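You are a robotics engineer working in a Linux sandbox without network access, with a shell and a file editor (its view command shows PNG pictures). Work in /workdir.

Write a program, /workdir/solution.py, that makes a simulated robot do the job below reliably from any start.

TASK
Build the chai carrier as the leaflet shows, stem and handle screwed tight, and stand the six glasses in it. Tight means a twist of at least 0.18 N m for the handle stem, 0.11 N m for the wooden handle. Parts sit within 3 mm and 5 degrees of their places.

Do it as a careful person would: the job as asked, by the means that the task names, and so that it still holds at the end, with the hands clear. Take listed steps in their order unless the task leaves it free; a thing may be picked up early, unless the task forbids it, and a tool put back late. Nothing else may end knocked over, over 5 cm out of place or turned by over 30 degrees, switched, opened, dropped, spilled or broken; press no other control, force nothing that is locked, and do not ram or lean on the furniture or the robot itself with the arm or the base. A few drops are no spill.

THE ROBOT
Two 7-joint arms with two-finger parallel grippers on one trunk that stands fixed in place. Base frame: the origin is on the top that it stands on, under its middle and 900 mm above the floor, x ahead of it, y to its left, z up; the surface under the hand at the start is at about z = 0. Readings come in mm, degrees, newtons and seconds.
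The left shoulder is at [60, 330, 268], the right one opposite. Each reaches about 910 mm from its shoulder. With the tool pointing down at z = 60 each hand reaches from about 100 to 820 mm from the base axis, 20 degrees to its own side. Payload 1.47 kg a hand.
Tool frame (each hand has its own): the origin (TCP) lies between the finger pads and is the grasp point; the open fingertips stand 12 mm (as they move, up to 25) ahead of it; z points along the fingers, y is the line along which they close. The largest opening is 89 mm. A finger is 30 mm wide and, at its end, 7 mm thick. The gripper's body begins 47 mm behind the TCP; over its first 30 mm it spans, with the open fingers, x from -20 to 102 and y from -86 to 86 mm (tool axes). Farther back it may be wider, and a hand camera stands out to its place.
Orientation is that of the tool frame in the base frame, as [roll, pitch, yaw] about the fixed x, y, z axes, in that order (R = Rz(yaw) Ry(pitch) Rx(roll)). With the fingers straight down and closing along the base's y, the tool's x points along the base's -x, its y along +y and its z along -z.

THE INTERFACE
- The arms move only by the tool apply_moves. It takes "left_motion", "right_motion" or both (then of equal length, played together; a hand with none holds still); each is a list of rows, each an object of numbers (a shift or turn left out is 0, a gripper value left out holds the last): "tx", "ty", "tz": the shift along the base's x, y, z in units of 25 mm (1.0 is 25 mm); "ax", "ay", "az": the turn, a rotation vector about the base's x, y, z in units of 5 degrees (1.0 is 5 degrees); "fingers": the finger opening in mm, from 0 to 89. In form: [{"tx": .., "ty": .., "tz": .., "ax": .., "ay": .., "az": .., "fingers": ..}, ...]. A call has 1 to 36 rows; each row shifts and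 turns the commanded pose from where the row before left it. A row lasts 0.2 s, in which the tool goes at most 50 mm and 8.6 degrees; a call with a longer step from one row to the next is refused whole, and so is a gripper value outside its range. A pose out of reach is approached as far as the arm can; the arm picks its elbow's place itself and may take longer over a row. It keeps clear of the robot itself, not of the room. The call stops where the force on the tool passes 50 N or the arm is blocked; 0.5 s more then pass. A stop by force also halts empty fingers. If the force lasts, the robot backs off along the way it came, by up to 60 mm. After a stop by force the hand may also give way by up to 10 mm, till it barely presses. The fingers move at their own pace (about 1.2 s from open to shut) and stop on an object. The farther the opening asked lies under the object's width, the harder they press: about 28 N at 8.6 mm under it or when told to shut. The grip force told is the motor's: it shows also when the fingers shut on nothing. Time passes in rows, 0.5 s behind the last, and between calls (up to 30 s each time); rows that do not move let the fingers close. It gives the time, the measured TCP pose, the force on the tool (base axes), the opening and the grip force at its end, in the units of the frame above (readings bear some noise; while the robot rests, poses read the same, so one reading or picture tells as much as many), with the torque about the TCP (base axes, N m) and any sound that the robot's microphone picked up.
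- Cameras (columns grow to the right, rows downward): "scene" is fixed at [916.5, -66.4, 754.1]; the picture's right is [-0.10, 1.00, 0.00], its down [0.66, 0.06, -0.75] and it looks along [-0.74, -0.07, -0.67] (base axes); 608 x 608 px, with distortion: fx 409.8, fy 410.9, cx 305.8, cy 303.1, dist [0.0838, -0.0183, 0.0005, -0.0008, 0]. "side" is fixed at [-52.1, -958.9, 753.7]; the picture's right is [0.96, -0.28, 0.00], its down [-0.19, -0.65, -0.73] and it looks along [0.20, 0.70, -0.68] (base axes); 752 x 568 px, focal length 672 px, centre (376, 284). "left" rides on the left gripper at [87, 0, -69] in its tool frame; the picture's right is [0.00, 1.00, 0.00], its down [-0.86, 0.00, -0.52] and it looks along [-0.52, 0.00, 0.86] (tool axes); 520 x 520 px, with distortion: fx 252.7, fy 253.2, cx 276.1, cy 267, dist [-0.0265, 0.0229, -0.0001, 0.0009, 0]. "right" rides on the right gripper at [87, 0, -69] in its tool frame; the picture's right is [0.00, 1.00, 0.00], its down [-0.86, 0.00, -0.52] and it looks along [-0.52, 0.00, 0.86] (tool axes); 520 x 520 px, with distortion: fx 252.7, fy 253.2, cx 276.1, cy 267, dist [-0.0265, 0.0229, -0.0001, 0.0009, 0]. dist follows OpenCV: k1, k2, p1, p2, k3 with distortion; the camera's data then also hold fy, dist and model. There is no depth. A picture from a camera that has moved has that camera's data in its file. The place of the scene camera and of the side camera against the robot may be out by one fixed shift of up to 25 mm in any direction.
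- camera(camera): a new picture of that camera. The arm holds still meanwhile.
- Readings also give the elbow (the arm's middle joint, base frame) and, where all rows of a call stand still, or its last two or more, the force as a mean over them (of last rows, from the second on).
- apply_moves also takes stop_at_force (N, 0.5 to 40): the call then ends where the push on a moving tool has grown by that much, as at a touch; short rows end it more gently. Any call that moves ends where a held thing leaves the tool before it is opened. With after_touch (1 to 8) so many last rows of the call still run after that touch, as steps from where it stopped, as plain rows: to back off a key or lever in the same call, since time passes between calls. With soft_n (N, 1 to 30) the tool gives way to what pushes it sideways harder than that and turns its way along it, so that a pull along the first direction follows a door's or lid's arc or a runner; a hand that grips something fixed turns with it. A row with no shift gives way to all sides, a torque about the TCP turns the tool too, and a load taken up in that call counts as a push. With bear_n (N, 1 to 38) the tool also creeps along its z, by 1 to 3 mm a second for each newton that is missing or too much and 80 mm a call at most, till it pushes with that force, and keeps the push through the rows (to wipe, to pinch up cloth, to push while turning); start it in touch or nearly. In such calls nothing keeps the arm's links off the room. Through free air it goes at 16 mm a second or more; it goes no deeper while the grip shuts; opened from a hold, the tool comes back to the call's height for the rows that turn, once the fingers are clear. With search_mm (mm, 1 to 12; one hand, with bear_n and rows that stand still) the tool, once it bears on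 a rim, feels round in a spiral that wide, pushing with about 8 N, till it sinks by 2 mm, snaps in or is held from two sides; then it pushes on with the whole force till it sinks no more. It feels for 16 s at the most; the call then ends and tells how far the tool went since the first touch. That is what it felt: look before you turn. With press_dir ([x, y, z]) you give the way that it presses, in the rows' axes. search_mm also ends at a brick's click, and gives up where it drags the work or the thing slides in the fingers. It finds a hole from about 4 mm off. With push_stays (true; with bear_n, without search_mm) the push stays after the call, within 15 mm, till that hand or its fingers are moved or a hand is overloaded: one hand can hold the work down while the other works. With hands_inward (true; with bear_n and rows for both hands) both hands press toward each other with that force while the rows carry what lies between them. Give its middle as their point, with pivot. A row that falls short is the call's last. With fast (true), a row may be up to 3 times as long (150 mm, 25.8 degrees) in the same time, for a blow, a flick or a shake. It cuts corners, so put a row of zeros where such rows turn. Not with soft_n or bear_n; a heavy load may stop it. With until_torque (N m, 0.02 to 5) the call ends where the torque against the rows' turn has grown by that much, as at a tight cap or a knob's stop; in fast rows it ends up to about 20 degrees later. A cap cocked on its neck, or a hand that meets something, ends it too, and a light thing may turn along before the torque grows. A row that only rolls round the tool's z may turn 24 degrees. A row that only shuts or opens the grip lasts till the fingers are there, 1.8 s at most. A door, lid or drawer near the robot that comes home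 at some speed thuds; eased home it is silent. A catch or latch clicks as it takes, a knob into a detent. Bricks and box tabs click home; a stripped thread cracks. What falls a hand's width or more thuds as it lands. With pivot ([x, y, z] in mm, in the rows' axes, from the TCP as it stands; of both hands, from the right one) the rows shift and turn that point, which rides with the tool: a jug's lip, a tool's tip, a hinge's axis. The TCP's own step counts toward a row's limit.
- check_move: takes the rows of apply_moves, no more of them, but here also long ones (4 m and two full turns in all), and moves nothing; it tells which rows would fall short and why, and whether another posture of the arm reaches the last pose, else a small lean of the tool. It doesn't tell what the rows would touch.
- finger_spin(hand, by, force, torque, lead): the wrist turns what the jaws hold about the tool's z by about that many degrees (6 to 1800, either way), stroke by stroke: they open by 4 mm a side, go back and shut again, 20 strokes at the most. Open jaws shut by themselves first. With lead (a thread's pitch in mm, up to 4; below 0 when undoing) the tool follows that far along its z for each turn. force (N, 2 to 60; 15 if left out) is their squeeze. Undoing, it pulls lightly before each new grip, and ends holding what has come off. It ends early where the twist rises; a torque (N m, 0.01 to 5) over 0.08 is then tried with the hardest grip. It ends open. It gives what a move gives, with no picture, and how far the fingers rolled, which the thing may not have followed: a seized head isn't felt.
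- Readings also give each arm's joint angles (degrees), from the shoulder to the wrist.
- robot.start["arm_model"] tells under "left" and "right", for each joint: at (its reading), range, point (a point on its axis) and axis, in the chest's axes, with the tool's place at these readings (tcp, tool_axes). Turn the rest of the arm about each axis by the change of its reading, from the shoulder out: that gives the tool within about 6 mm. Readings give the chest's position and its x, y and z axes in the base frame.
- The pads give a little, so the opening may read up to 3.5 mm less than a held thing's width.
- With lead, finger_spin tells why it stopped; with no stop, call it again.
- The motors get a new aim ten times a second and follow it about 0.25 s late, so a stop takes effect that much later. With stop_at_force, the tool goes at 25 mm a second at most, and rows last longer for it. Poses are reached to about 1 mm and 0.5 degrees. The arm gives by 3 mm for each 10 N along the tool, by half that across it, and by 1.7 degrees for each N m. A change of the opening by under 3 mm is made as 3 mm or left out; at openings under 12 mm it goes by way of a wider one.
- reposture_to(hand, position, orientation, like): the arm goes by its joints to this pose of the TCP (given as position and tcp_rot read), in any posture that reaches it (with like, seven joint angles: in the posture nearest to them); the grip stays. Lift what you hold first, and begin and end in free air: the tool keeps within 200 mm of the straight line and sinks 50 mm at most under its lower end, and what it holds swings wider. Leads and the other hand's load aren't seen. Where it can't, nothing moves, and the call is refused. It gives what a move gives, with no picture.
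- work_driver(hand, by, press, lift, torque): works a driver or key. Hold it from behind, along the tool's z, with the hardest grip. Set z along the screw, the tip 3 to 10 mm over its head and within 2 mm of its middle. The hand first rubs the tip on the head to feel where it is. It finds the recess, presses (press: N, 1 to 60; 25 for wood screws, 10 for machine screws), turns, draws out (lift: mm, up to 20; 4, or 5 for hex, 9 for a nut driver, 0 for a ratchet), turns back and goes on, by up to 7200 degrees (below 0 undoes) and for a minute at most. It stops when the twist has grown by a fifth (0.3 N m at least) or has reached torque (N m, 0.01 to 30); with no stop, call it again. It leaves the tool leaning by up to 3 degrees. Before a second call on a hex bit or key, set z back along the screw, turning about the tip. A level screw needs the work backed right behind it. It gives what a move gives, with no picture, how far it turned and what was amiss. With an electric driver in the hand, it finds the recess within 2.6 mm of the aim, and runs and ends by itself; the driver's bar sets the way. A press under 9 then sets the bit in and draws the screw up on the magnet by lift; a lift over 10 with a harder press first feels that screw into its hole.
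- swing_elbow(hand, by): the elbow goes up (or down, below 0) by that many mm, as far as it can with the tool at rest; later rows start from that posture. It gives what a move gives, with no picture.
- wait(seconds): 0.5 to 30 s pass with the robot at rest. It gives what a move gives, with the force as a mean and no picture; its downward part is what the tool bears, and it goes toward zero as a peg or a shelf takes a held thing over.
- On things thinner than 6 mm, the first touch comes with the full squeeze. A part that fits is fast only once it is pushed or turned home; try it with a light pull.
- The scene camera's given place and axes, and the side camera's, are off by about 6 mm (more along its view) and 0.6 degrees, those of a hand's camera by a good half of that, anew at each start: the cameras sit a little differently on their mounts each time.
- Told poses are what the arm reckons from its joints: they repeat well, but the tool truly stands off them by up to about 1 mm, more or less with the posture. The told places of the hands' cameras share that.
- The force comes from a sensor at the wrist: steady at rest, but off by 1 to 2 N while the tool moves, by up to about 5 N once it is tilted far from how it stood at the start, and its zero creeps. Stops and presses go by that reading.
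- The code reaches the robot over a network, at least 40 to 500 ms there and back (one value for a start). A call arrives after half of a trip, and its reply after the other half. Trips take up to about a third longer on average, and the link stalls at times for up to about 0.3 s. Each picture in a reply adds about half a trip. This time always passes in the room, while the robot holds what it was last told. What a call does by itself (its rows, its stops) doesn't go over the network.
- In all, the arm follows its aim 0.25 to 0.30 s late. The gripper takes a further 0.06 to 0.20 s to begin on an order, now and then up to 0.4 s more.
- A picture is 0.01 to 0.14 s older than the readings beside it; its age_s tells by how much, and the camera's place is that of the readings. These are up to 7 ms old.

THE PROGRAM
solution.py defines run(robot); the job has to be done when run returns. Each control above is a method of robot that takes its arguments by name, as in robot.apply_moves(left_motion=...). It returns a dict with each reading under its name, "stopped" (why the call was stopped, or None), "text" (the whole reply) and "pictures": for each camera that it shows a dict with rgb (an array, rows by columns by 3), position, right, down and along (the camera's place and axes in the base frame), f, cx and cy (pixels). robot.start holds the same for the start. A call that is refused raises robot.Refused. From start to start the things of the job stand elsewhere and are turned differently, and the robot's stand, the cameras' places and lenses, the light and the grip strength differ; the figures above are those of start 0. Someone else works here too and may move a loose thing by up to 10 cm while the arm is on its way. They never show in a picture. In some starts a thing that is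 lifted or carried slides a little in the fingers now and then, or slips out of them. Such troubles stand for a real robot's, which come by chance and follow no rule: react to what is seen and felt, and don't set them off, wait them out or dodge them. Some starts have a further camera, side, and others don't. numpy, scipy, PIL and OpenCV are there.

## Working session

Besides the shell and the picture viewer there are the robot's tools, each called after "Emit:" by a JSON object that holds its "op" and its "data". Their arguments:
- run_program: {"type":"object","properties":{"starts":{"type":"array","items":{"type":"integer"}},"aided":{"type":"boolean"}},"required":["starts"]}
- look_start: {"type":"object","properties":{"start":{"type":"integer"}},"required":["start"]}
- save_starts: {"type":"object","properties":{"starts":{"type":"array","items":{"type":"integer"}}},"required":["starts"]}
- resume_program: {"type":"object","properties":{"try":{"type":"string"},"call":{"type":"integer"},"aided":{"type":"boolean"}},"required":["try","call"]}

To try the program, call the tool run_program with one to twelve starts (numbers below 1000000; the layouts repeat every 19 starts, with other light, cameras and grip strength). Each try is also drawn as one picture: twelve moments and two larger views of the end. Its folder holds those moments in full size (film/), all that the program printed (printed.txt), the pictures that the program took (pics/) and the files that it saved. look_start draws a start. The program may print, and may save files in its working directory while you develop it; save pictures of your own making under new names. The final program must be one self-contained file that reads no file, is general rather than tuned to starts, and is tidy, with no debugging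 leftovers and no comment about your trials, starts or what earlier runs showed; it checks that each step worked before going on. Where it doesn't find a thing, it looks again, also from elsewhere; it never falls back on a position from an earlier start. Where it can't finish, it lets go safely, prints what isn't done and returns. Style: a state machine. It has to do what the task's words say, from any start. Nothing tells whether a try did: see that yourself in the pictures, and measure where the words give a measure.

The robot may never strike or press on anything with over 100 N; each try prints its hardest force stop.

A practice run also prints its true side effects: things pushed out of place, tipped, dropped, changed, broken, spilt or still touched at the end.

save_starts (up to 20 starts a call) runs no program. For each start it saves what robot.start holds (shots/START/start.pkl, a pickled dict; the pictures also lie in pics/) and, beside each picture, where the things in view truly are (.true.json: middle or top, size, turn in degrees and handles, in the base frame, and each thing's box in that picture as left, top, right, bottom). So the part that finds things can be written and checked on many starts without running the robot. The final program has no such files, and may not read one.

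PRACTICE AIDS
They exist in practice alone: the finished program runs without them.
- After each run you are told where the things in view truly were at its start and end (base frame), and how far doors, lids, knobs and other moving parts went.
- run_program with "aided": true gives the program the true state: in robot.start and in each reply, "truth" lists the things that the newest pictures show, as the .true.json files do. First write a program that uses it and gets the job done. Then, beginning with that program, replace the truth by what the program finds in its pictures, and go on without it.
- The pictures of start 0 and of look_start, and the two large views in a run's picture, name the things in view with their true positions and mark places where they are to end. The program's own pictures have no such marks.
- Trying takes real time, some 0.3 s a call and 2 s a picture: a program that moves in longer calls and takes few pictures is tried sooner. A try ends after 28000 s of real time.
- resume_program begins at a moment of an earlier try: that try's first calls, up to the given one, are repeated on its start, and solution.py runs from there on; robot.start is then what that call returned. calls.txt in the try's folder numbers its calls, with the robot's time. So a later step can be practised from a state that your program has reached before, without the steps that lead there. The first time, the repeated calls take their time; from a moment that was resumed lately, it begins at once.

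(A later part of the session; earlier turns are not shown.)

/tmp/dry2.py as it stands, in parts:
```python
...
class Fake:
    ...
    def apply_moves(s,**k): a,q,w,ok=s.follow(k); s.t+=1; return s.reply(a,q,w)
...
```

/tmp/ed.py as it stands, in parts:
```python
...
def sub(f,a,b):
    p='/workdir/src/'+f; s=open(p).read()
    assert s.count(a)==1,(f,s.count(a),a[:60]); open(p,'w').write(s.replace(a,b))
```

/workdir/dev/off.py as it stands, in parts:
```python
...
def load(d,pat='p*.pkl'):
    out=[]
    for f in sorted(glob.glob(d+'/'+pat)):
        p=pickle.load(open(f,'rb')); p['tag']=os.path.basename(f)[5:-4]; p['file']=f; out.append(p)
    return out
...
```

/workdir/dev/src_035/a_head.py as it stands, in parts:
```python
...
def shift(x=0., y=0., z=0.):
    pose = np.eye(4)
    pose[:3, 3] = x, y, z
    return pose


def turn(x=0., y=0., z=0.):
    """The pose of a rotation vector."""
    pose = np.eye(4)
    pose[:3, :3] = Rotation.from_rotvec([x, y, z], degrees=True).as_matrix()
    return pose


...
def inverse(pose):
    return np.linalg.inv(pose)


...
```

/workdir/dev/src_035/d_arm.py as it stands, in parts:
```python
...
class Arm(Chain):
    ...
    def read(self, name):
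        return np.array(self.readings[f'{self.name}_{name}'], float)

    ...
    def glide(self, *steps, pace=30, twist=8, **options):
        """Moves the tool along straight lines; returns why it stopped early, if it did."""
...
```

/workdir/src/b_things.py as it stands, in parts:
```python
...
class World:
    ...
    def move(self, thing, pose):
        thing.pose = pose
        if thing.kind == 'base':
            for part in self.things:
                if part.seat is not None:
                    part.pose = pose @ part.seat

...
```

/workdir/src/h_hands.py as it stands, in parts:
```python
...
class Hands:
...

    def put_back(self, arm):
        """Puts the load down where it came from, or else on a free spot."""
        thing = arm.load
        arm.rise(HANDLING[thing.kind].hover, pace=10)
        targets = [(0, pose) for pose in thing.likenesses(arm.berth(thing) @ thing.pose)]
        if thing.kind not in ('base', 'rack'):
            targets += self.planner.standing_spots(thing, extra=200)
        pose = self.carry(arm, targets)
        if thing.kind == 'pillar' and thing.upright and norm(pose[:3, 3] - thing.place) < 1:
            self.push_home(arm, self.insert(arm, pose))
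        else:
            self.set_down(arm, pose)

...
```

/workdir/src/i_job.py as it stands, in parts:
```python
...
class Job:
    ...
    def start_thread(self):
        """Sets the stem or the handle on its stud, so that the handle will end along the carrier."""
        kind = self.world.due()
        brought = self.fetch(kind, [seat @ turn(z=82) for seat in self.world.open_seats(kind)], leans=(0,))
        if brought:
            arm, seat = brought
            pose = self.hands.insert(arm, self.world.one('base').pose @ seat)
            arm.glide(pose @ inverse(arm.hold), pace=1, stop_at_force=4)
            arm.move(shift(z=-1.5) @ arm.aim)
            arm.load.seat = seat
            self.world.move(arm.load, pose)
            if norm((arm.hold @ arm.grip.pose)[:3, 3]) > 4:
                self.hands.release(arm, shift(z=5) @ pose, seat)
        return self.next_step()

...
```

```bash
cd /workdir; export OMP_NUM_THREADS=1 OPENBLAS_NUM_THREADS=1; cat > dev/hy.py <<'E'
# hy.py RUNGLOB: final yaw of the handle against the base
import pickle,glob,sys,numpy as np,re
for run in sorted(sum([glob.glob('runs/'+g) for g in sys.argv[1:]],[])):
    for f in sorted(glob.glob(run+'/p*.pkl'))[::-1]:
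        d=pickle.load(open(f,'rb')); T=d['truth'] or []
        h=[t for t in T if 'handle' in t['name'] and 'stem' not in t['name'] and t['centre'][2]>140]; b=[t for t in T if t['name']=='carrier base']
        if h and b: break
    else: continue
    log=open(run+'/log.txt').read(); m=re.findall(r'screwed handle.*',log)
    print(run[5:],'yaw',(h[0]['yaw']-b[0]['yaw'])%180,'z',h[0]['centre'][2],m[-1] if m else '')
E
python dev/hy.py '035_*' '036_*' '034_*'; ls runs/036_start213 | head -20
```

```text
034_start109 yaw 32.0 z 216.0 
034_start112 yaw 58.0 z 216.0 
034_start123 yaw 41.0 z 211.0 
035_start191 yaw 179.0 z 156.0 screwed handle turned 1436 yaw 82 -> 86 T [0.11, 0.02, 0.16] z 173.0
035_start192 yaw 177.0 z 156.0 screwed handle turned 1437 yaw -98 -> -95 T [-0.01, -0.09, 0.15] z 169.8
035_start193 yaw 60.0 z 221.0 
035_start195 yaw 4.0 z 156.0 screwed handle turned 1432 yaw -98 -> -90 T [-0.05, -0.04, 0.16] z 168.8
035_start199 yaw 23.0 z 156.0 screwed handle turned 1587 yaw 82 -> -65 T [-0.03, 0.05, 0.2] z 170.9
035_start200 yaw 179.0 z 156.0 screwed handle turned 1438 yaw -98 -> -96 T [0.08, 0.03, 0.19] z 168.8
035_start202 yaw 3.0 z 156.0 screwed handle turned 1432 yaw -98 -> -90 T [0.01, 0.03, 0.18] z 169.5
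035_start203 yaw 2.0 z 156.0 screwed handle turned 1433 yaw -98 -> -91 T [-0.07, -0.05, 0.14] z 168.1
035_start204 yaw 2.0 z 156.0 screwed handle turned 1434 yaw -98 -> -92 T [-0.03, -0.01, 0.15] z 168.6
035_start205 yaw 1.0 z 156.0 screwed handle turned 1434 yaw -98 -> -92 T [0.0, -0.02, 0.19] z 168.4
035_start207 yaw 177.0 z 156.0 screwed handle turned 1439 yaw -98 -> -97 T [-0.14, -0.02, 0.18] z 170.1
036_start193 yaw 5.0 z 156.0 screwed handle turned 1432 yaw 82 -> 90 T [-0.02, 0.05, 0.17] z 168.9
036_start202 yaw 1.0 z 156.0 screwed handle turned 1434 yaw -98 -> -92 T [0.02, 0.09, 0.19] z 168.4
036_start205 yaw 3.0 z 156.0 screwed handle turned 1432 yaw -98 -> -90 T [0.06, 0.11, 0.18] z 167.9
036_start208 yaw 4.0 z 156.0 screwed handle turned 1432 yaw -98 -> -90 T [0.05, 0.04, 0.17] z 169.5
036_start209 yaw 178.0 z 156.0 screwed handle turned 1438 yaw -98 -> -96 T [-0.1, -0.14, 0.19] z 170.0
036_start210 yaw 179.0 z 156.0 screwed handle turned 1431 yaw 82 -> 91 T [0.06, 0.1, 0.13] z 168.6
036_start213 yaw 48.0 z 156.0 screwed handle turned 1566 yaw 82 -> -44 T [0.0, -0.03, 0.16] z 170.7
036_start215 yaw 177.0 z 156.0 screwed handle turned 1439 yaw -98 -> -97 T [0.04, -0.02, 0.19] z 168.7
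036_start216 yaw 1.0 z 156.0 screwed handle turned 1436 yaw -98 -> -94 T [0.03, 0.03, 0.16] z 169.2
036_start217 yaw 179.0 z 156.0 screwed handle turned 1437 yaw -98 -> -95 T [0.05, 0.11, 0.18] z 169.9
036_start220 yaw 178.0 z 156.0 screwed handle turned 1434 yaw -98 -> -92 T [0.07, -0.02, 0.2] z 168.6
036_start225 yaw 6.0 z 156.0 screwed handle turned 1430 yaw -98 -> -88 T [0.01, -0.16, 0.16] z 169.1
calls.txt
film
film.png
log.txt
moves.txt
p000_sweep.pkl
p001_sweep.pkl
p002_sweep.pkl
p003_circle_base.pkl
p004_circle_base.pkl
p005_circle_base.pkl
p006_sweep.pkl
p007_sweep.pkl
p008_sweep.pkl
p009_circle_base.pkl
p010_circle_base.pkl
p011_circle_base.pkl
p012_grasp.pkl
p013_carry.pkl
p014_grasp.pkl
```

```bash
cd /workdir; awk '$1>690 && $1<735' runs/036_start213/moves.txt | cut -c1-230 | head -50
```

```text
 690.7 apply_moves right 1 {} [203.1 -86.9 184.6] w 23.9 F [-0.2  0.2 -0.3] T [-0.04, -0.03, 0.01] q [ 58.8 -35.8   0.8 155.9   0.4  59.9 -20.9]  
 692.2 apply_moves right 5 {} [203.9 -84.7 182.4] w 23.9 F [-1.6 -2.4  6.6] T [-0.09, 0.06, 0.03] q [ 58.7 -35.1   0.8 155.9   0.5  59.2 -21. ]  
 693.0 apply_moves right 1 {} [203.3 -85.8 184. ] w 23.9 F [ 0.2 -0.1 -0.4] T [0.01, 0.03, 0.0] q [ 58.7 -35.5   0.9 155.8   0.5  59.7 -20.9]  
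 694.6 apply_moves right 5 {} [203.1 -83.7 182.3] w 23.9 F [-0.5 -0.9  5.7] T [-0.06, 0.04, 0.01] q [ 58.8 -35.1   1.  155.9   0.6  59.  -20.8]  
 695.4 apply_moves right 1 {} [202.6 -84.6 183.9] w 23.9 F [-0.1 -0.2 -0.5] T [0.02, 0.0, 0.01] q [ 58.7 -35.4   1.1 155.8   0.6  59.6 -20.8]  
 697.0 apply_moves right 5 {} [201.9 -83.5 181.2] w 23.9 F [-1.3 -1.2  5. ] T [-0.06, 0.04, 0.0] q [ 58.8 -35.    1.3 156.    0.7  58.9 -20.7]  
 697.8 apply_moves right 1 {} [202.  -84.5 184. ] w 23.9 F [-0.1 -0.3 -0.2] T [0.03, -0.02, 0.0] q [ 58.8 -35.5   1.3 155.8   0.7  59.6 -20.7]  
 699.5 apply_moves right 6 {} [200.4 -85.3 179.3] w 23.9 F [ 0.1  0.1 -0.2] T [-0.03, -0.01, 0.0] q [ 58.8 -35.4   1.4 156.6   0.8  58.8 -20.6]  
 700.9 apply_moves right 9 {'stop_at_force': 4} [200.7 -85.  177.8] w 23.9 F [ 0.  -0.3  0.2] T [0.04, 0.0, 0.0] q [ 58.8 -35.3   1.4 156.7   0.8  58.5 -20.7] stopped in row 4 (right hand): the force on the tool changed by as muc 
 701.6 apply_moves right 1 {} [200.6 -85.  177.8] w 23.9 F [ 1.7 -3.   2.7] T [0.0, -0.08, 0.0] q [ 58.8 -35.3   1.5 156.8   0.7  58.5 -20.5]  
 704.5 apply_moves right 9 {'until_torque': 0.10008} [201.  -84.3 175.8] w 23.9 F [ 2.3  2.5 -1. ] T [0.07, -0.05, 0.03] q [ 19.7 -43.8  38.  155.5  27.8  64.2 135.9]  
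 708.5 apply_moves right 15 {} [200.2 -85.1 175.6] w 44.1 F [ 0.2 -0.5  0.2] T [0.07, 0.03, 0.01] q [ 60.9 -35.2  -0.6 157.2  -0.4  57.9 -19.7]  
 710.0 apply_moves right 1 {} [200.7 -85.1 175.7] w 23.9 F [ 2.4 -0.6  0.2] T [-0.04, -0.03, 0.0] q [ 60.8 -35.3  -0.6 157.2  -0.5  57.8 -19.7]  
 712.5 apply_moves right 9 {'until_torque': 0.10008} [200.9 -85.  175.4] w 23.9 F [4.4 0.  1.6] T [-0.05, 0.04, 0.03] q [ 23.  -42.4  35.1 156.   25.5  63.  137.9]  
 716.9 apply_moves right 15 {} [199.9 -85.1 174.5] w 44.1 F [ 0.5  0.3 -0.2] T [-0.05, 0.07, 0.01] q [ 63.5 -35.2  -3.2 157.3  -2.   57.7 -18.4]  
 718.2 apply_moves right 1 {} [200.6 -85.  174.8] w 23.9 F [ 2.6 -0.5  0.1] T [-0.03, -0.04, 0.0] q [ 63.4 -34.9  -3.2 157.1  -2.1  57.8 -18.4]  
 720.6 apply_moves right 9 {'until_torque': 0.10008} [200.7 -85.3 174.4] w 23.9 F [ 3.7 -1.8  0.9] T [0.02, 0.03, 0.03] q [ 25.4 -41.3  33.1 156.2  23.7  62.1 139.8]  
 724.6 apply_moves right 15 {} [199.8 -85.  174.1] w 44.1 F [-0.1 -0.1  0.4] T [-0.01, -0.01, 0.01] q [ 65.3 -35.3  -5.  157.4  -3.2  57.7 -17.3]  
 726.0 apply_moves right 1 {} [200.4 -85.2 173.7] w 23.9 F [ 2.8 -0.8  0.2] T [-0.03, -0.04, 0.01] q [ 65.2 -35.2  -5.  157.4  -3.3  57.6 -17.3]  
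 728.4 apply_moves right 9 {'until_torque': 0.10008} [200.7 -84.8 173.5] w 23.9 F [4.8 0.4 1.5] T [-0.02, 0.01, 0.03] q [ 27.5 -40.6  31.2 156.6  22.5  61.2 141. ]  
 732.8 apply_moves right 15 {} [199.7 -84.6 173.3] w 44.1 F [ 0.  -0.1  0.3] T [0.01, 0.0, 0.01] q [ 67.2 -35.1  -6.7 157.3  -4.4  57.6 -16.3]  
 734.2 apply_moves right 1 {} [200.4 -85.  173.3] w 23.9 F [ 2.9 -0.8  0.3] T [-0.02, -0.03, -0.01] q [ 67.1 -35.1  -6.7 157.3  -4.5  57.6 -16.3]  
```

```bash
cd /workdir; head -3 runs/036_start213/calls.txt | cut -c1-200; grep -n -E " (697\.[0-9]|699\.[0-9]|700\.[0-9]|701\.[0-9])" runs/036_start213/calls.txt | cut -c1-220; grep -n "stop_at_force': 4" runs/035_start199/moves.txt | cut -c1-150 | tail -3; sed -n 1,140p src/d_arm.py
```

```text
1 3.9 s reposture_to
2 5.1 s reposture_to
3 8.8 s reposture_to
453:453 697.0 s apply_moves
454:454 697.8 s apply_moves
455:455 699.5 s apply_moves
456:456 700.9 s apply_moves
457:457 701.6 s apply_moves
163: 376.2 apply_moves right 13 {'stop_at_force': 4} [ 294.7 -250.3  141.6] w 24.4 F [-1.4  1.8 -0.9] T [-0.1, 0.02, 0.01] q [ 18.5 -40.9   0.1 166.3 
338: 783.2 apply_moves right 9 {'stop_at_force': 4} [ 293.7 -249.6  178.4] w 23.9 F [-0.2 -0.2 -0.7] T [0.02, 0.06, -0.01] q [ 18.1 -44.7   0.8 162.  
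# ---------------------------------------------------------------- moving an arm

Station = namedtuple('Station', 'cost pose hover posture')
Station.__doc__ = 'A tool pose that is reached straight down from a hover pose, held in this posture.'


class Arm(Chain):
    PARK = np.array([-88., -30, 0, 125, 0, 85, 0])
    TRAVEL_GAPS = 25, 10, 4  # kept between stations, in the order of clearance()

    def __init__(self, robot, name, readings, world):
        super().__init__(robot.start['arm_model'][name], np.array(robot.start['chest position']))
        self.robot, self.name, self.readings, self.world = robot, name, readings, world
        self.aim = self.pose  # the commanded pose, which is steadier than the measured one
        self.load = self.grip = None
        self.hold = np.eye(4)  # the load's pose in the tool frame
        self.mount = np.eye(4)  # how the camera sits against its told place
        self.other = None
        self.barred = []  # postures that the hand did not get to or down from
        self.random = np.random.default_rng(0)
        self.trunk = [Thing('mast', shift())]
        self.trunk += [Thing('column', shift(self.shoulder[0], side * self.shoulder[1])) for side in (-1, 1)]

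    def read(self, name):
        return np.array(self.readings[f'{self.name}_{name}'], float)

    @property
    def pose(self):
        pose = shift(*self.read('position'))
        pose[:3, :3] = Rotation.from_euler('xyz', self.read('tcp_rot'), degrees=True).as_matrix()
        return pose

    @property
    def posture(self):
        return self.read('joint angles')

    @property
    def opening(self):
        return float(self.read('gripper_width'))

    @property
    def torque(self):
        return self.read('torque')

    @property
    def push(self):
        """The upward force on the tool."""
        return self.read('wrist_force')[2]

    def holds(self):
        """Whether the fingers are still on the load."""
        return abs(self.opening - self.grip.width) < 5

    # Planning

    def bulk(self, opening, load=None, hold=None):
        """The balls of the hand and of what it holds."""
        balls = hand_balls(opening)
        if load is None:
            return balls
        return np.r_[balls, np.c_[apply(hold, load.points), np.zeros(len(load.points))]]

    def clearance(self, postures, bulk, ignore, partner=PARK):
        """For each posture the gaps to the things and the table, to the far clutter, and to the robot itself.

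        The last is what is left over after the distances that the robot insists on. Partner is the other arm's posture.
        """
        own, moving = self.balls(postures), self.links >= 4
        centres = np.concatenate([own[:, moving], apply(self.poses(postures), bulk[:, :3])], 1)
        radii = np.r_[self.radii[moving], bulk[:, 3]]
        room = np.minimum(self.world.room(centres, radii, ignore), (centres[..., 2] - radii).min(1))
        body = [(part.distance(centres) - radii - (38 if part.kind == 'column' else 14) * (radii > 0)).min(1) - 1
                for part in self.trunk]
        inner, fore, outer = self.links <= 1, (self.links == 3) | (self.links == 4), self.links >= 2
        keep = np.r_[np.where(self.links[moving] == 4, 36, 20), np.full(len(bulk), 20)]
        body.append(ball_gap(centres, radii + keep, own[:, inner], self.radii[inner]))
        hand = np.r_[np.zeros(moving.sum(), bool), bulk[:, 2] > -145]
        body.append(ball_gap(centres[:, hand], radii[hand] + 14, own[:, fore], self.radii[fore]))
        other, other_hand = self.other, hand_balls(self.other.opening)
        others = np.concatenate([other.balls(partner[None]), apply(other.poses(partner[None]), other_hand[:, :3])], 1)
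        body.append(ball_gap(np.concatenate([centres, own[:, outer]], 1), np.r_[radii, self.radii[outer]] + 48,
                             others, np.r_[other.radii, other_hand[:, 3]]))
        return np.c_[room, self.world.margin(centres, radii), np.min(body, 0)]

    def berth(self, thing):
        """The shift that takes a thing well off the arms' columns before it is lifted past them."""
        ways = np.concatenate([apply(thing.pose, thing.points) - column.place for column in self.trunk[1:]])[:, :2]
        way = ways[norm(ways).argmin()]
        return shift(*way * max(0, 92 / norm(way) - 1))

    def stations(self, poses, costs, bulk, ignore, height):
        """The stations for those poses that can be reached from the hover height, cheapest first."""
        poses, shares = np.array(poses), np.array([0, .06, .15, .27, .4, .6, .8, 1])
        lines, beyond = np.repeat(poses[:, None], len(shares), 1), self.world.beyond(poses)
        lines[..., 2, 3] += np.outer(np.maximum(np.where(beyond, World.OVER_ALL, height) - poses[:, 2, 3], 0), shares)
        hand = bulk[bulk[:, 3] > 0]
        centres, radii = apply(lines, hand[:, :3]), 1.15 * hand[:, 3]
        room = self.world.room(centres, radii, ignore).min(1)
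        margin = self.world.margin(centres, radii).min(1) + beyond
        costs = costs + 120 / (2 + np.maximum(room, 0)) + .5 * np.maximum(0, 20 - margin) + 2 * np.maximum(0, -margin)
        index = np.flatnonzero((room > 1) & (margin > -25) & ((centres[:, 0, :, 2] - radii).min(1) > .5))
        if not len(index):
            return []
        seeds = self.seeds(poses[index])
        index = np.repeat(index, seeds.shape[1])
        postures, extra = seeds.reshape(-1, 7), np.zeros(len(index))
        for level in (0, 2, 4, 5, 6, 7):
            before = postures
            postures, good = self.solve(lines[index, level], before, 6 if level else 30)
            if level:
                good &= abs(postures - before).max(1) < 30
            index, postures, extra = index[good], postures[good], extra[good]
            if not len(index):
                return []
            _, margin, body = self.clearance(postures, bulk, ignore).T
            wrist = self.world.room(self.balls(postures), self.radii, ignore)
            extra = np.maximum(extra, self.strain(postures) + np.maximum(0, 12 - body) + 8 * np.maximum(0, -body))
            good = (body > -12) & (wrist > 10) & (margin + beyond[index] > -25)
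            index, postures, extra = index[good], postures[good], extra[good]
            if not len(index):
                return []
        total = costs[index] + extra + .01 * abs(postures - self.posture).sum(1)
        for posture in self.barred:
            total += 150 * (abs(postures - posture).max(1) < 12)
        best = {}
        for row in np.argsort(total):
            best.setdefault(index[row], Station(total[row], poses[index[row]], lines[index[row], -1], postures[row]))
        return list(best.values())

    def route(self, goal, detour):
        """Postures that lead to the goal by straight, clear joint moves."""
        bulk, ignore = self.bulk(self.opening, self.load, self.hold), [self.load]
        ends = np.array([self.posture, goal])
        least = np.minimum(self.TRAVEL_GAPS, self.clearance(ends, bulk, ignore, self.other.posture).min(0) - 2)

        def clear(postures):
            return (self.clearance(postures, bulk, ignore, self.other.posture) > least).all(1)

        tucked = np.array([(swing, *shape, roll) for swing in np.linspace(*ends[:, 0], 3) for roll in ends[:, 6]
                           for shape in ((-30, 0, 125, 0, 85), (-60, 0, 150, 0, 90), (-10, 0, 100, 0, 90))])
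```

```bash
cd /workdir; sed -n 140,275p src/d_arm.py; cat > solution.py <<'E'
def run(robot):
    def go(rows, **k):
        r = robot.apply_moves(right_motion=rows, **k)
        print(r['right_position'], r['right_tcp_rot'], r['right_wrist_force'], r['right_torque'], (r['stopped'] or '')[:40])
    print(robot.start['right_position'])
    go([{'tz': -1.5 / 25}, {'az': -.8}, {'az': .8}])
    go([{'tz': -1 / 25}] * 6, stop_at_force=4)
    go([{'tz': -1.5 / 25}, {'az': -.8}, {'az': .8}])
    go([{'tz': -1 / 25}] * 6, stop_at_force=4)
    go([{'tz': -1.5 / 25}, {'az': -.8}, {'az': .8}])
E
```

```text
                           for shape in ((-30, 0, 125, 0, 85), (-60, 0, 150, 0, 90), (-10, 0, 100, 0, 90))])
        mix = self.random.dirichlet((.6, .6, .5), 200)
        mix = mix[:, :2] @ ends + mix[:, 2:] * self.random.choice(tucked, 200)
        mix += self.random.normal(size=mix.shape) * self.random.random((200, 1)) * (25, 15, 15, 20, 25, 25, 50)
        mix = np.clip(mix, self.low + 8, self.high - 8)
        tucked, mix = tucked[clear(tucked)], mix[clear(mix)]
        nodes = np.r_[ends, tucked, mix]
        spans = norm((nodes[:, None] - nodes) * (1, 1, 1, 1, .6, .6, .25))
        lengths = spans + 15 + 50 * (np.arange(len(nodes)) >= len(nodes) - len(mix))
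        lengths[:2, :2] *= not detour
        passed = set()
        for _ in range(400):
            lead = dijkstra(lengths, indices=1, return_predecessors=True)[1]
            path = [0]
            while lead[path[-1]] >= 0:
                path.append(lead[path[-1]])
            if len(path) == 1:
                break
            for a, b in zip(path, path[1:]):
                if (a, b) not in passed and not all(clear(np.linspace(nodes[a], nodes[b], count)).all()
                                                    for count in (9, 8 + int(spans[a, b] / 2))):
                    lengths[a, b] = lengths[b, a] = 0
                    break
                passed.add((a, b))
            else:
                return nodes[path]
        raise Refusal(f'no free way for the {self.name} arm')

    def roll_room(self, sense):
        """How far the tool can roll from here: clockwise from above, or against it for a negative sense."""
        posture, bulk = self.posture[None], self.bulk(44)
        for angle in range(0, 360, 15):
            after, good = self.solve((self.aim @ turn(z=sense * (angle + 15)))[None], posture, 4)
            room, _, body = self.clearance(after, bulk, self.world.carrier())[0]
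            if not good[0] or abs(after - posture).max() > 30 or room < 10 or body < -4:
                return angle
            posture = after
        return 360

    # Acting

    def call(self, control, **arguments):
        """Calls a control of the robot; returns why it stopped early, if it did."""
        try:
            reply = getattr(self.robot, control)(**arguments)
        except self.robot.Refused as refusal:
            raise Refusal(f'{control} was refused: {refusal}')
        self.readings.update(reply)
        return reply['stopped']

    def park(self):
        if abs(self.PARK - self.posture).max() > 10:
            self.travel(self.PARK)

    def travel(self, goal, pose=None):
        """Goes through free air to a posture, by another way if the robot refuses one."""
        for refusals in range(5):
            path = self.route(goal, detour=refusals > 0)
            steps = np.concatenate([np.linspace(a, b, 2 + int(abs(b - a)[:7 if self.load else 6].max() / 70))[1:]
                                    for a, b in zip(path, path[1:])])
            poses = self.poses(steps)
            if pose is not None:
                poses[-1] = pose
            try:
                for posture, aim in zip(steps, poses):
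                    self.reposture(posture, aim)
                return
            except Refusal:
                continue
        raise Refusal(f'the robot refuses every way for the {self.name} arm')

    def reposture(self, posture, pose):
        stopped = self.call('reposture_to', hand=self.name, position=pose[:3, 3].tolist(),
                            orientation=roll_pitch_yaw(pose).tolist(), like=posture.tolist())
        self.aim = self.pose if stopped else pose
        if stopped:
            raise Trouble(stopped)

    def rows(self, steps, pace, twist):
        """Rows through the steps, which are poses or finger openings, at so many mm and degrees a row."""
        rows, last = [], self.aim
        for step in steps:
            if np.isscalar(step):
                rows.append({'fingers': float(step)})
                continue
            spin = Rotation.from_matrix(step[:3, :3] @ last[:3, :3].T).as_rotvec(degrees=True)
            way = (step - last)[:3, 3]
            count = 1 + int(max(norm(way) / pace, norm(spin) / twist) - .01)
            values = np.r_[way / 25, spin / 5] / count
            rows += [dict(zip(('tx', 'ty', 'tz', 'ax', 'ay', 'az'), values.tolist()))] * count
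            last = step
        return rows, last

    def reaches(self, pose):
        reply = self.robot.check_move(**{f'{self.name}_motion': self.rows([pose], 30, 8)[0]})
        return 'fall short' not in reply['text']

    def glide(self, *steps, pace=30, twist=8, **options):
        """Moves the tool along straight lines; returns why it stopped early, if it did."""
        rows, goal = self.rows(steps, pace, twist)
        if self.world.beyond(goal):
            options = options or {'stop_at_force': 5}
        for first in range(0, len(rows), 36):
            stopped = self.call('apply_moves', **{f'{self.name}_motion': rows[first:first + 36]}, **options)
            if stopped:
                break
        astray = norm((self.pose - goal)[:3, 3]) > 6
        self.aim = self.pose if stopped or astray else goal
        return stopped or ('the arm fell short' if astray else None)

    def move(self, *steps, **options):
        stopped = self.glide(*steps, **options)
        if stopped:
            raise Trouble(stopped)

    def rise(self, height, **options):
        """Goes straight up to at least this height, and out from among the other things."""
        height = World.OVER_ALL if self.world.beyond(self.aim) else height
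        if height > self.aim[2, 3]:
            self.move(shift(z=height - self.aim[2, 3]) @ self.aim, **options)


def rolled(pose, angle, lead=0.):
    """Poses that roll a tool clockwise from above, sinking by the lead for each full turn."""
    return [pose @ turn(z=part) @ shift(z=lead * part / 360) for part in np.linspace(0, angle, 4)[1:]]


def ball_gap(centres, radii, others, other_radii):
    squares = (centres ** 2).sum(-1)[:, :, None] + (others ** 2).sum(-1)[:, None] - 2 * centres @ others.swapaxes(1, 2)
    return (np.sqrt(np.maximum(squares, 0)) - radii[:, None] - other_radii).min((1, 2))
```

Emit:
{"op": "resume_program", "data": {"try": "036_start213", "call": 456, "aided": true}}

```text
start 213: the program ran to its end; ended at 707 s after 5 calls; force stops 0; side effects: cc grip is still touched; picture: runs/037_start213/film.png
truly, at the start (base frame, mm): carrier base middle [200.0, -84.0, 39.0], turned 89.0 degrees; glass rack middle [246.0, -407.0, 23.0], turned -92.0 degrees; brass pillar middle [429.0, -280.0, 36.0], turned 90.0 degrees; brass pillar middle [429.0, -320.0, 36.0], turned 90.0 degrees; brass pillar middle [429.0, -360.0, 36.0], turned 90.0 degrees; brass pillar middle [429.0, -400.0, 36.0], turned 90.0 degrees; chai glass middle [150.0, 235.0, 43.0], turned -39.0 degrees; chai glass middle [194.0, 102.0, 43.0], turned 174.0 degrees; chai glass middle [289.0, 99.0, 43.0], turned -74.0 degrees; chai glass middle [408.0, -1.0, 43.0], turned 105.0 degrees; chai glass middle [422.0, 258.0, 43.0], turned 98.0 degrees; chai glass middle [248.0, 209.0, 43.0], turned 36.0 degrees; handle stem middle [393.0, -100.0, 13.0], turned 68.0 degrees; wooden handle middle [429.0, -452.0, 32.0], turned 0.0 degrees; leaflet middle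 [604.0, 50.0, 133.0], turned -89.0 degrees; parts board middle [429.0, -370.0, 12.0], turned -90.0 degrees
truly, at the end (base frame, mm): carrier base middle [201.0, -85.0, 39.0], turned 88.0 degrees; glass rack middle [201.0, -85.0, 59.0], turned 88.0 degrees; brass pillar middle [276.0, 31.0, 36.0], turned 31.0 degrees; brass pillar middle [132.0, 35.0, 36.0], turned 25.0 degrees; brass pillar middle [269.0, -205.0, 36.0], turned 169.0 degrees; brass pillar middle [126.0, -201.0, 36.0], turned -95.0 degrees; chai glass middle [244.0, -164.0, 59.0], turned -49.0 degrees; chai glass middle [246.0, -87.0, 59.0], turned 122.0 degrees; chai glass middle [159.0, -84.0, 59.0], turned -134.0 degrees; chai glass middle [248.0, -7.0, 59.0], turned 43.0 degrees; chai glass middle [156.0, -160.0, 59.0], turned 36.0 degrees; chai glass middle [160.0, -4.0, 59.0], turned 132.0 degrees; handle stem middle [201.0, -85.0, 107.0], turned -177.0 degrees; wooden handle middle [201.0, -85.0, 161.0], turned -98.0 degrees; plate rest middle [246.0, -407.0, 10.0], turned -92.0 degrees; parts board middle [429.0, -370.0, 12.0], turned -90.0 degrees
[200.6, -85.0, 177.8]
[200.5, -85.1, 177.5] [179.8, 0.0, 80.4] [1.8, -2.9, 2.2] [-0.02, -0.1, 0.0] 
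[200.7, -85.4, 175.5] [179.9, 0.0, 80.4] [0.4, -0.1, 0.4] [-0.01, -0.04, -0.01] stopped in row 3 (right hand): the force
[200.7, -85.4, 175.5] [179.9, 0.0, 80.1] [2.5, -2.9, 2.4] [-0.02, -0.05, -0.02] 
[200.7, -85.4, 175.5] [179.9, 0.0, 80.2] [0.3, -0.1, 0.3] [-0.02, -0.02, 0.0] stopped in row 3 (right hand): the force
[200.6, -85.3, 175.4] [179.8, 0.0, 80.4] [2.8, -2.9, 2.5] [-0.05, 0.0, -0.02]
```

```bash
cd /workdir; cp -r src dev/src_036; python - <<'E'
exec(open('/tmp/ed.py').read())
sub('src/i_job.py', """            arm.glide(pose @ inverse(arm.hold), pace=1, stop_at_force=4)
            arm.move(shift(z=-1.5) @ arm.aim)
""", """            self.hands.meet_thread(arm, pose)
""")
sub('src/i_job.py', "turn(z=82)", "turn(z=81)")
sub('src/h_hands.py', '''    def put_back(self, arm):
''', '''    def meet_thread(self, arm, pose):
        """Lets the load down its stud to where the thread begins, with a wiggle in case it catches on the way."""
        for _ in range(2):
            arm.glide(pose @ inverse(arm.hold), pace=1, stop_at_force=4)
            pressed = shift(z=-1.5) @ arm.aim
            arm.move(pressed, pressed @ turn(z=4), pressed)

    def put_back(self, arm):
''')
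E
./build.sh; awk 'length>120{print FILENAME": "FNR": "length}' solution.py; python -m pyflakes solution.py 2>&1 | head; cat src/e_view.py src/g_eyes.py
```

```text
1671 solution.py
solution.py: 1044: 121
python3.13: No module named pyflakes
# ---------------------------------------------------------------- pictures

Sighting = namedtuple('Sighting', 'pose score seen')
Sighting.__doc__ = "A fitted pose, the contrast along the thing's outline there (0 to 1), and the share of it in view."


def ramp(values, none, full):
    return np.clip((values - none) / (full - none), 0, 1)


def materials(rgb):
    """How much each pixel looks like each material, judged by its hue against that of the table."""
    smooth = gaussian_filter(rgb.astype(float), (.7, .7, 0))
    red, green, blue = np.moveaxis(np.log(smooth + 4), -1, 0)
    warmth, tint = red - blue, green - (red + blue) / 2
    lit = (smooth.mean(2) > 50) & (smooth.max(2) < 235)
    lit[int(.8 * len(lit)):] = False
    table = lit & (abs(warmth - .2) < .35)
    for _ in range(3):
        white = np.median(warmth[table]), np.median(tint[table])
        table = lit & (abs(warmth - white[0]) < .15)
    warmth, tint = warmth - white[0], tint - white[1]
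    brass = ramp(tint, .11, .24) * ramp(warmth, .25, .5)
    tint = tint - .14 * warmth
    return {'brass': brass,
            'teak': ramp(tint, -.025, -.1) * ramp(warmth, -.05, .1),
            'pine': ramp(warmth, .12, .48) * ramp(tint, -.09, -.04),
            'veil': 8 * (green - red) * (1 - brass),
            'glass': ramp(tint, -.01, .06) * ramp(tint, .17, .12) * (1 - brass) * ramp(smooth.mean(2), 15, 30)}


def pick_out(image, pixels):
    return map_coordinates(image, (pixels[..., 1], pixels[..., 0]), order=1)


def paint(mask, polygon, value):
    cv2.fillPoly(mask, [np.round(polygon).astype(np.int32)], int(value))


class View:
    """A picture from a hand's camera, with the parts of it that the hand and its load leave open."""

    def __init__(self, picture, arm):
        self.arm, self.evidence = arm, materials(picture['rgb'])
        self.colours = gaussian_filter(np.moveaxis(picture['rgb'], -1, 0).astype(float), (0, .6, .6))
        self.told = shift(*picture['position'])
        self.told[:3, :3] = Rotation.from_matrix(np.c_[picture['right'], picture['down'], picture['along']]).as_matrix()
        self.focus = np.array([picture['f'], picture.get('fy', picture['f'])])
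        self.centre = np.array([picture['cx'], picture['cy']])
        self.lens = picture.get('dist', np.zeros(5))
        self.past_hand = np.zeros(picture['rgb'].shape[:2], np.uint8)
        self.past_hand[4:int(.83 * len(self.past_hand)), 4:-4] = 1
        for finger in np.split(hand_balls(arm.opening)[11:], 2):
            skin = finger[:, None, :3] + (finger[:, None, 3:] + 2) * np.r_[np.eye(3), -np.eye(3)]
            pixels = self.project(apply(arm.pose, skin.reshape(-1, 3)))
            paint(self.past_hand, cv2.convexHull(pixels.astype(np.float32)), 0)
        past_load = np.ones_like(self.past_hand)
        if arm.load:
            held = Thing(arm.load.kind, arm.pose @ arm.hold)
            for points, _, hollow in self.contours(held):
                paint(past_load, self.project(apply(held.pose, points)), hollow)
        self.open = cv2.erode(self.past_hand & past_load, np.ones((9, 9), np.uint8))

    @property
    def pose(self):
        return self.told @ self.arm.mount

    def project(self, points):
        local = apply(inverse(self.pose), points)
        flat = np.clip(local[..., :2] / np.maximum(local[..., 2:], 5), -3, 3)
        k1, k2, p1, p2, k3 = self.lens
        square = np.minimum((flat ** 2).sum(-1, keepdims=True), 2.5)
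        bent = flat * (1 + square * (k1 + square * (k2 + square * k3)) + 2 * flat @ [[p2], [p1]]) + square * (p2, p1)
        return bent * self.focus + self.centre

    def contours(self, thing):
        """The closed outlines of a thing from here, in its own frame: (points, material, whether it is a hole)."""
        eye = apply(inverse(thing.pose), self.pose[None, :3, 3])[0]
        if thing.kind in PLATES:
            return plate_contours(thing, eye)
        contours = []
        for piece in thing.pieces:
            points = rims(piece)
            if thing.kind != 'pillar' or piece.heights[0] > 0 or not thing.upright or thing.place[2] > 10:
                pixels = self.project(apply(thing.pose, points))
                order = cv2.convexHull(pixels.astype(np.float32), returnPoints=False).ravel()
                order = np.r_[order, order[0]]
                way = np.r_[0, np.cumsum(norm(np.diff(pixels[order], axis=0)))]
                marks = np.linspace(0, way[-1], int(np.clip(way[-1] / 2, 12, 100)), endpoint=False)
                outline = np.transpose([np.interp(marks, way, axis) for axis in points[order].T])
                contours.append((outline, piece.material, False))
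        return contours

    def edges(self, thing, reach, held=False):
        """Along the open part of the outline: points, pixels, outward normals, evidence profiles; and its share."""
        steps = np.arange(-reach - 3, reach + 3.1, .5)
        contours = self.contours(thing)
        outlines = [self.project(apply(thing.pose, points)) for points, _, _ in contours]
        parts, total = [], 0
        for (points, material, hollow), pixels in zip(contours, outlines):
            normals = outward(pixels) * (-1 if hollow else 1)
            keep = np.ones(len(points), bool)
            if thing.kind not in PLATES:
                for other in outlines:
                    if other is not pixels:
                        keep &= ((pixels[:, None] - other) * outward(other)).sum(-1).max(1) > .5
            total += keep.sum()
            keep &= pick_out(self.past_hand if held else self.open, pixels) > 0
            profiles = pick_out(self.evidence[material], (pixels[:, None] + steps[:, None] * normals[:, None])[keep])
            parts.append((points[keep], pixels[keep], normals[keep], profiles))
        points, pixels, normals, profiles = (np.concatenate(column) for column in zip(*parts))
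        return points, pixels, normals, profiles, len(points) / max(total, 1)

    def sharpen(self, pixels, normals):
        """Moves points that lie near an edge onto the steepest change of colour."""
        steps = np.arange(-2.25, 2.3, .5)
        profiles = np.array([pick_out(plane, pixels[:, None] + steps[:, None] * normals[:, None])
                             for plane in self.colours])
        change = (profiles[..., -2:] - profiles[..., :2]).sum(-1, keepdims=True)
        slopes = (np.diff(profiles) * change).sum(0)
        weights = np.maximum(slopes - .5 * slopes.max(1, keepdims=True), 1e-9)
        return pixels + (weights @ (steps[1:] - .25) / weights.sum(1))[:, None] * normals


def outward(pixels):
    """The outward normals of a closed outline."""
    along = np.roll(pixels, -1, 0) - np.roll(pixels, 1, 0)
    normals = along[:, ::-1] * (1, -1) / np.maximum(norm(along), 1e-6)[:, None]
    return normals * np.sign((normals * (pixels - pixels.mean(0))).sum())


def plate_contours(plate, eye):
    """The edge of a plate, its pads or holes, and on the deck the pillars' tips."""
    (low, high), _, material, length, width = plate.pieces[0]

    def wall(points, normals, low=low, high=high):
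        """A wall that faces the eye ends at its foot, any other at its top."""
        return points * (1, 1, 0) + UP * np.where(((eye - points) * normals).sum(1, keepdims=True) < 0, high, low)

    sides = []
    for normal, half, span in zip(circle(4), (length, width) * 2, (width, length) * 2):
        marks = np.linspace(6 - span, span - 6, span // 3)[:, None]
        sides.append(wall(half * normal + marks * np.cross(UP, normal), normal))
    contours, ring = [(np.concatenate(sides), material, False)], circle(36)
    contours += [(pad + 24 * ring if plate.kind == 'base' else wall(pad + 27 * ring, -ring), material, True)
                 for pad in plate.pads]
    if plate.kind == 'deck':
        contours += [(wall(corner + 4 * ring[::2], ring[::2], high, high + 4), 'brass', False) for corner in CORNERS]
    return contours


def steepest(profiles, reach):
    """Where each profile falls most, and by how much."""
    places = np.arange(-reach, reach + .1, .5)
    sums = np.cumsum(np.pad(profiles, ((0, 0), (1, 0))), 1)
    count = len(places)
    falls = (sums[:, 6:6 + count] - sums[:, :count] - sums[:, 13:] + sums[:, 7:7 + count]) / 6
    best = (falls - .1 * abs(places) / (reach + 1)).argmax(1)
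    peak = falls[np.arange(len(best)), best]
    weights = np.maximum(falls - .6 * peak[:, None], 1e-9) * (abs(places - places[best, None]) < 2.5)
    return (weights * places).sum(1) / weights.sum(1), peak


def fit(thing, views, reaches=(6, 3, 2), spread=(20, 20, 0, 0, 0, 20), frame=None, mount=False):
    """Moves a pose of the thing till its outline meets the edges in the views.

    The reaches say how many pixels away an edge is sought, round by round. The spread gives the expected shifts and
    turns, about the thing's middle or, for a held thing, the tool's frame. With mount, the camera's seat on the hand
    is fitted as well.
    """
    held, arm = frame is not None, views[0].arm
    frame = frame if held else shift(*thing.middle)
    spread = np.r_[spread, mount * np.array([4, 4, 4, .6, .6, .6])]
    free, own, trial = spread > 0, inverse(frame) @ thing.pose, Thing(thing.kind, thing.pose, thing.pads)

    def misses(shares):
        values = np.zeros(12)
        values[free] = shares * spread[free]
        trial.pose = frame @ shift(*values[:3]) @ turn(*values[3:6]) @ own
        if mount:
            arm.mount = shift(*values[6:9]) @ turn(*values[9:])
        return np.concatenate([((view.project(apply(trial.pose, points)) - marks) * normals).sum(1)
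                               for view, points, marks, normals in targets] + [[]])

    shares = np.zeros(free.sum())
    for reach in reaches:
        targets, weights = [], []
        for view in views:
            points, pixels, normals, profiles, _ = view.edges(trial, reach, held)
            offsets, falls = steepest(profiles, reach)
            marks = pixels + offsets[:, None] * normals
            targets.append((view, points, view.sharpen(marks, normals) if reach < 3 else marks, normals))
            weights.append(ramp(falls, .12, .6))
        weights = np.concatenate(weights)
        for _ in range(3):
            now = misses(shares)
            gain = np.transpose([(misses(shares + 1e-3 * step) - now) / 1e-3 for step in np.eye(len(shares))])
            trust = weights / (1 + (now / (.4 * reach)) ** 2)
            shares -= np.linalg.solve((gain.T * trust) @ gain + np.eye(len(shares)), gain.T @ (trust * now) + shares)
        misses(shares)
    profiles, shown = zip(*[view.edges(trial, 0, held)[3:] for view in views])
    falls = steepest(np.concatenate(profiles), 0)[1]
    return Sighting(trial.pose, falls.sum() / max(len(falls), 15), max(shown))


# ---------------------------------------------------------------- finding the things

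CELL = 4
COUNTS = {'base': 1, 'rack': 1, 'handle': 1, 'stem': 1, 'pillar': 4, 'glass': 6}
# The least contrast along its outline for a sighting of a thing, and for a part that is looked for in its seat.
CONTRAST = {'base': .35, 'rack': .3, 'deck': .3, 'handle': .25, 'stem': .35, 'pillar': .33, 'glass': .2}
SEATED_CONTRAST = .16


def cells(x_low, x_high, y_low, y_high):
    x, y = np.meshgrid(np.arange(x_low, x_high, CELL), np.arange(y_low, y_high, CELL), indexing='ij')
    return np.stack([x, y, 0 * x], -1).astype(float)


def stances(kind):
    """The ways a thing may rest, first as it comes: its pose at the origin, heights to look at, turns to try."""
    if kind in PLATES:
        top = SHAPES[kind][0].heights[1]
        return [(shift(z=foot), [foot + top], range(0, 180, 5)) for foot in ((20, 0) if kind == 'rack' else (0,))]
    on_side = lying(kind, (0, 0), 0), [LYING[kind][0]], range(0, 180 if kind == 'pillar' else 360, 15)
    if kind == 'handle':
        level = (shift(z=BOARD), BOARD + 26), (shift(), 26), (shift(z=32) @ turn(y=180), 12)
        return [(pose, [height], range(0, 180, 15)) for pose, height in level] + [on_side]
    foot = BOARD - 10 if kind == 'pillar' else 0
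    return [(shift(z=foot), {'pillar': [28, 50], 'stem': [12, 40, 68], 'glass': [20, 50, 78]}[kind], [0]), on_side]


def template(thing, height):
    """Weights that add up the evidence inside a thing's section and take off that round it."""
    half = CELL * (42 if thing.kind in PLATES else 16)
    grid = cells(-half, half + 1, -half, half + 1) + (height - .1) * UP
    distance = thing.distance(grid)
    inside, around = distance < 0, (distance > 3) & (distance < 13)
    if thing.kind in PLATES:
        rounds = norm((grid[:, :, None] - apply(thing.pose, PADS))[..., :2]).min(-1)
        inside, around = inside & (rounds > 28), around | (rounds < 22)
    return inside / inside.sum() - around / around.sum()


def candidates(kind, views, ground, count):
    """The likeliest poses of a kind of thing on a grid of places, well apart."""
    def section(height):
        evidence = seen = 0
        for view in views:
            pixels = view.project(grid + height * UP)
            weight = pick_out(view.open, pixels) / norm(grid - view.pose[:3, 3]) ** 4
            evidence, seen = evidence + weight * pick_out(view.evidence[SHAPES[kind][0].material], pixels), seen + weight
        return evidence / np.maximum(seen, 1e-20)

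    for number, (stance, heights, turns) in enumerate(stances(kind)):
        grid = ground * (1, 1, number > 0)
        sections = [section(height) for height in heights]
        poses = [turn(z=angle) @ stance for angle in turns]
        scores = np.array([np.mean([cv2.filter2D(picture, -1, template(Thing(kind, pose), height))
                                    for picture, height in zip(sections, heights)], 0) for pose in poses])
        for _ in range(count):
            index, *cell = np.unravel_index(scores.argmax(), scores.shape)
            if scores.max() < .15:
                break
            yield shift(*grid[tuple(cell)]) @ poses[index]
            if turns[-1] > 180:
                yield shift(*grid[tuple(cell)]) @ turn(z=180) @ poses[index]
            scores[:, norm(grid - grid[tuple(cell)]) < (24 if kind == 'pillar' else 44)] = 0


def collides(thing, others):
    """Whether a thing would be where another already is."""
    core = apply(thing.pose, np.linspace(.15, .85, 5)[:, None] * thing.points[:, 2].max() * UP)
    core = np.r_[core, core * (1, 1, 0) + 8 * UP]
    return any(other.distance(core).min() < (18 if thing.kind == 'glass' else 4) for other in others)


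class Eyes:
    def __init__(self, robot, world, arms):
        self.robot, self.world, self.arms = robot, world, arms
        self.calibrated = set()

    def look(self, arm):
        return View(self.robot.camera(camera=arm.name)['pictures'][arm.name], arm)

    def find(self, kind, views, count, known, grid=cells(-100, 560, -800, 640)):
        """Up to so many things of a kind that the views show, besides the known ones."""
        sightings = []
        for pose in candidates(kind, views, self.world.ground(grid), count + 2):
            thing = Thing(kind, pose)
            if not collides(thing, known):
                near = sorted(views, key=lambda view: -view.edges(thing, 0)[4] / norm(view.pose[:3, 3] - thing.place))
                sightings.append(fit(thing, near[:6], (8, 4, 2, 2) if kind in PLATES else (5, 3, 2)))
        found = {}
        for pose, score, seen in sorted(sightings, key=lambda sighting: -sighting.score):
            thing = Thing(kind, pose)
            if score > CONTRAST[kind] and not collides(thing, [*known, *found]):
                found[thing] = seen
        return [thing for thing, seen in found.items() if seen > .6][:count]

    def follow(self, views, thing, tolerance=12):
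        """The pose of a thing that should be about where it was, or None if the views don't show it there."""
        pose, score, seen = fit(thing, views, (7, 4, 2, 2))
        near = norm(Thing(thing.kind, pose).middle - thing.middle) < tolerance
        return pose if near and score > CONTRAST[thing.kind] and seen > .12 else None

    def calibrate(self, arm, views):
        """Finds how a hand's camera sits on its mount, from views of the base all round."""
        base = self.world.one('base')
        pose, score, _ = fit(base, [view for view in views if view.arm is arm], (14, 8, 4, 2, 2), mount=True)
        if score < .55:
            arm.mount = np.eye(4)
            raise Trouble(f'the {arm.name} camera does not show the base clearly')
        self.calibrated.add(arm)
        self.world.move(base, pose)

    def find_carrier(self, views):
        """Finds the base, and with it what is built in."""
        world = self.world
        if not world.all('base'):
            world.things += self.find('base', views, 1, [])
        elif not self.follow_carrier(views):
            base = world.one('base')
            for top in self.find(world.top().kind, views, 1, []):
                world.move(base, top.pose @ turn(z=180 * (top.pose[:, 0] @ base.pose[:, 0] < 0)))

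    def follow_carrier(self, views):
        pose = self.follow(views, self.world.top(), 20) if views else None
        if pose is not None:
            self.world.move(self.world.one('base'), pose)
        return pose is not None

    def find_built(self, views):
        """Takes note of parts that have come to rest in the seats now due."""
        world, kind = self.world, self.world.due()
        base = world.one('base')
        for seat in world.open_seats(kind) if kind else []:
            for angle in range(0, 180, 12 if kind == 'handle' else 180):
                trial = Thing(kind, base.pose @ shift(z=5 * (kind in TWISTS)) @ seat @ turn(z=angle))
                if self.offset(views, trial) is not None:
                    trial.seat = inverse(base.pose) @ trial.pose
                    world.things.append(trial)
                    break

    def offset(self, views, part):
        """How far a part shows off its pose on the carrier, or None if the views don't show it there."""
        part = Thing('brim', part.pose) if part.kind == 'glass' else part
        views = [view for view in views if view.edges(part, 0)[4] > .5]
        if not views:
            return None
        if part.kind == 'rack':
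            pose, score, _ = fit(part, views, spread=(3, 3, 8, 3, 3, 1))
        else:
            pose, score, _ = fit(part, views, (3, 2, 2), (2, 2, 0, 0, 0, 4 * (part.kind == 'handle')))
        offsets = apply(pose - part.pose, part.points)
        return offsets.mean(0) if score > SEATED_CONTRAST and norm(offsets).max() < 4.5 else None

    def find_parts(self, views):
        """Finds all loose parts anew; returns whether none is missing."""
        world = self.world
        self.find_built(views)
        stands = world.all('rest') + world.all('board')
        known = world.carrier() + self.arms[0].trunk
        for kind in list(COUNTS)[1:]:
            missing = COUNTS[kind] - sum(thing.kind == kind for thing in known)
            known += self.find(kind, views, missing, known) if missing else []
        parts = [thing for thing in known if thing.kind in COUNTS]
        if not stands:
            stands += [Thing('rest', thing.pose @ shift(z=-20)) for thing in parts if thing.kind == 'rack']
            stands += [Thing('board', shift(*thing.place[:2]) @ turn(z=90)) for thing in parts
                       if thing.kind in ('pillar', 'handle')]
            world.edge = max(thing.middle[0] for thing in parts) + 25
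        world.things = parts + stands
        return len(parts) == sum(COUNTS.values())

    def newcomers(self, view, place):
        """Takes note of glasses that now stand near a place; returns whether there are any."""
        grid = cells(place[0] - 160, place[0] + 160, place[1] - 160, place[1] + 160)
        found = self.find('glass', [view], 2, self.world.things + self.arms[0].trunk, grid)
        found = [glass for glass in found if glass.upright and glass.place[0] < self.world.edge + 20
                 and fit(glass, [view], (2,)).score > .3]
        self.world.things += found
        return bool(found)

    def inspect(self, arm):
        """Looks whether the rack has tipped or slid in the fingers, and takes note of it."""
        view, held = self.look(arm), arm.pose @ arm.hold
        pose, score, _ = max((fit(Thing('rack', arm.pose @ turn(y=tip) @ arm.hold), [view], (12, 6, 2, 2),
                                  (5, 2, 5, 1, 8, 2), arm.pose) for tip in (0, -12, 12)), key=lambda seen: seen.score)
        if score > .25 and norm(apply(pose - held, arm.load.points)).mean() > 3.5:
            arm.hold = inverse(arm.pose) @ pose

Traceback (most recent call last):
  File "<stdin>", line 2, in <module>
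  File "<string>", line 3, in sub
FileNotFoundError: [Errno 2] No such file or directory: '/workdir/src/src/i_job.py'
```

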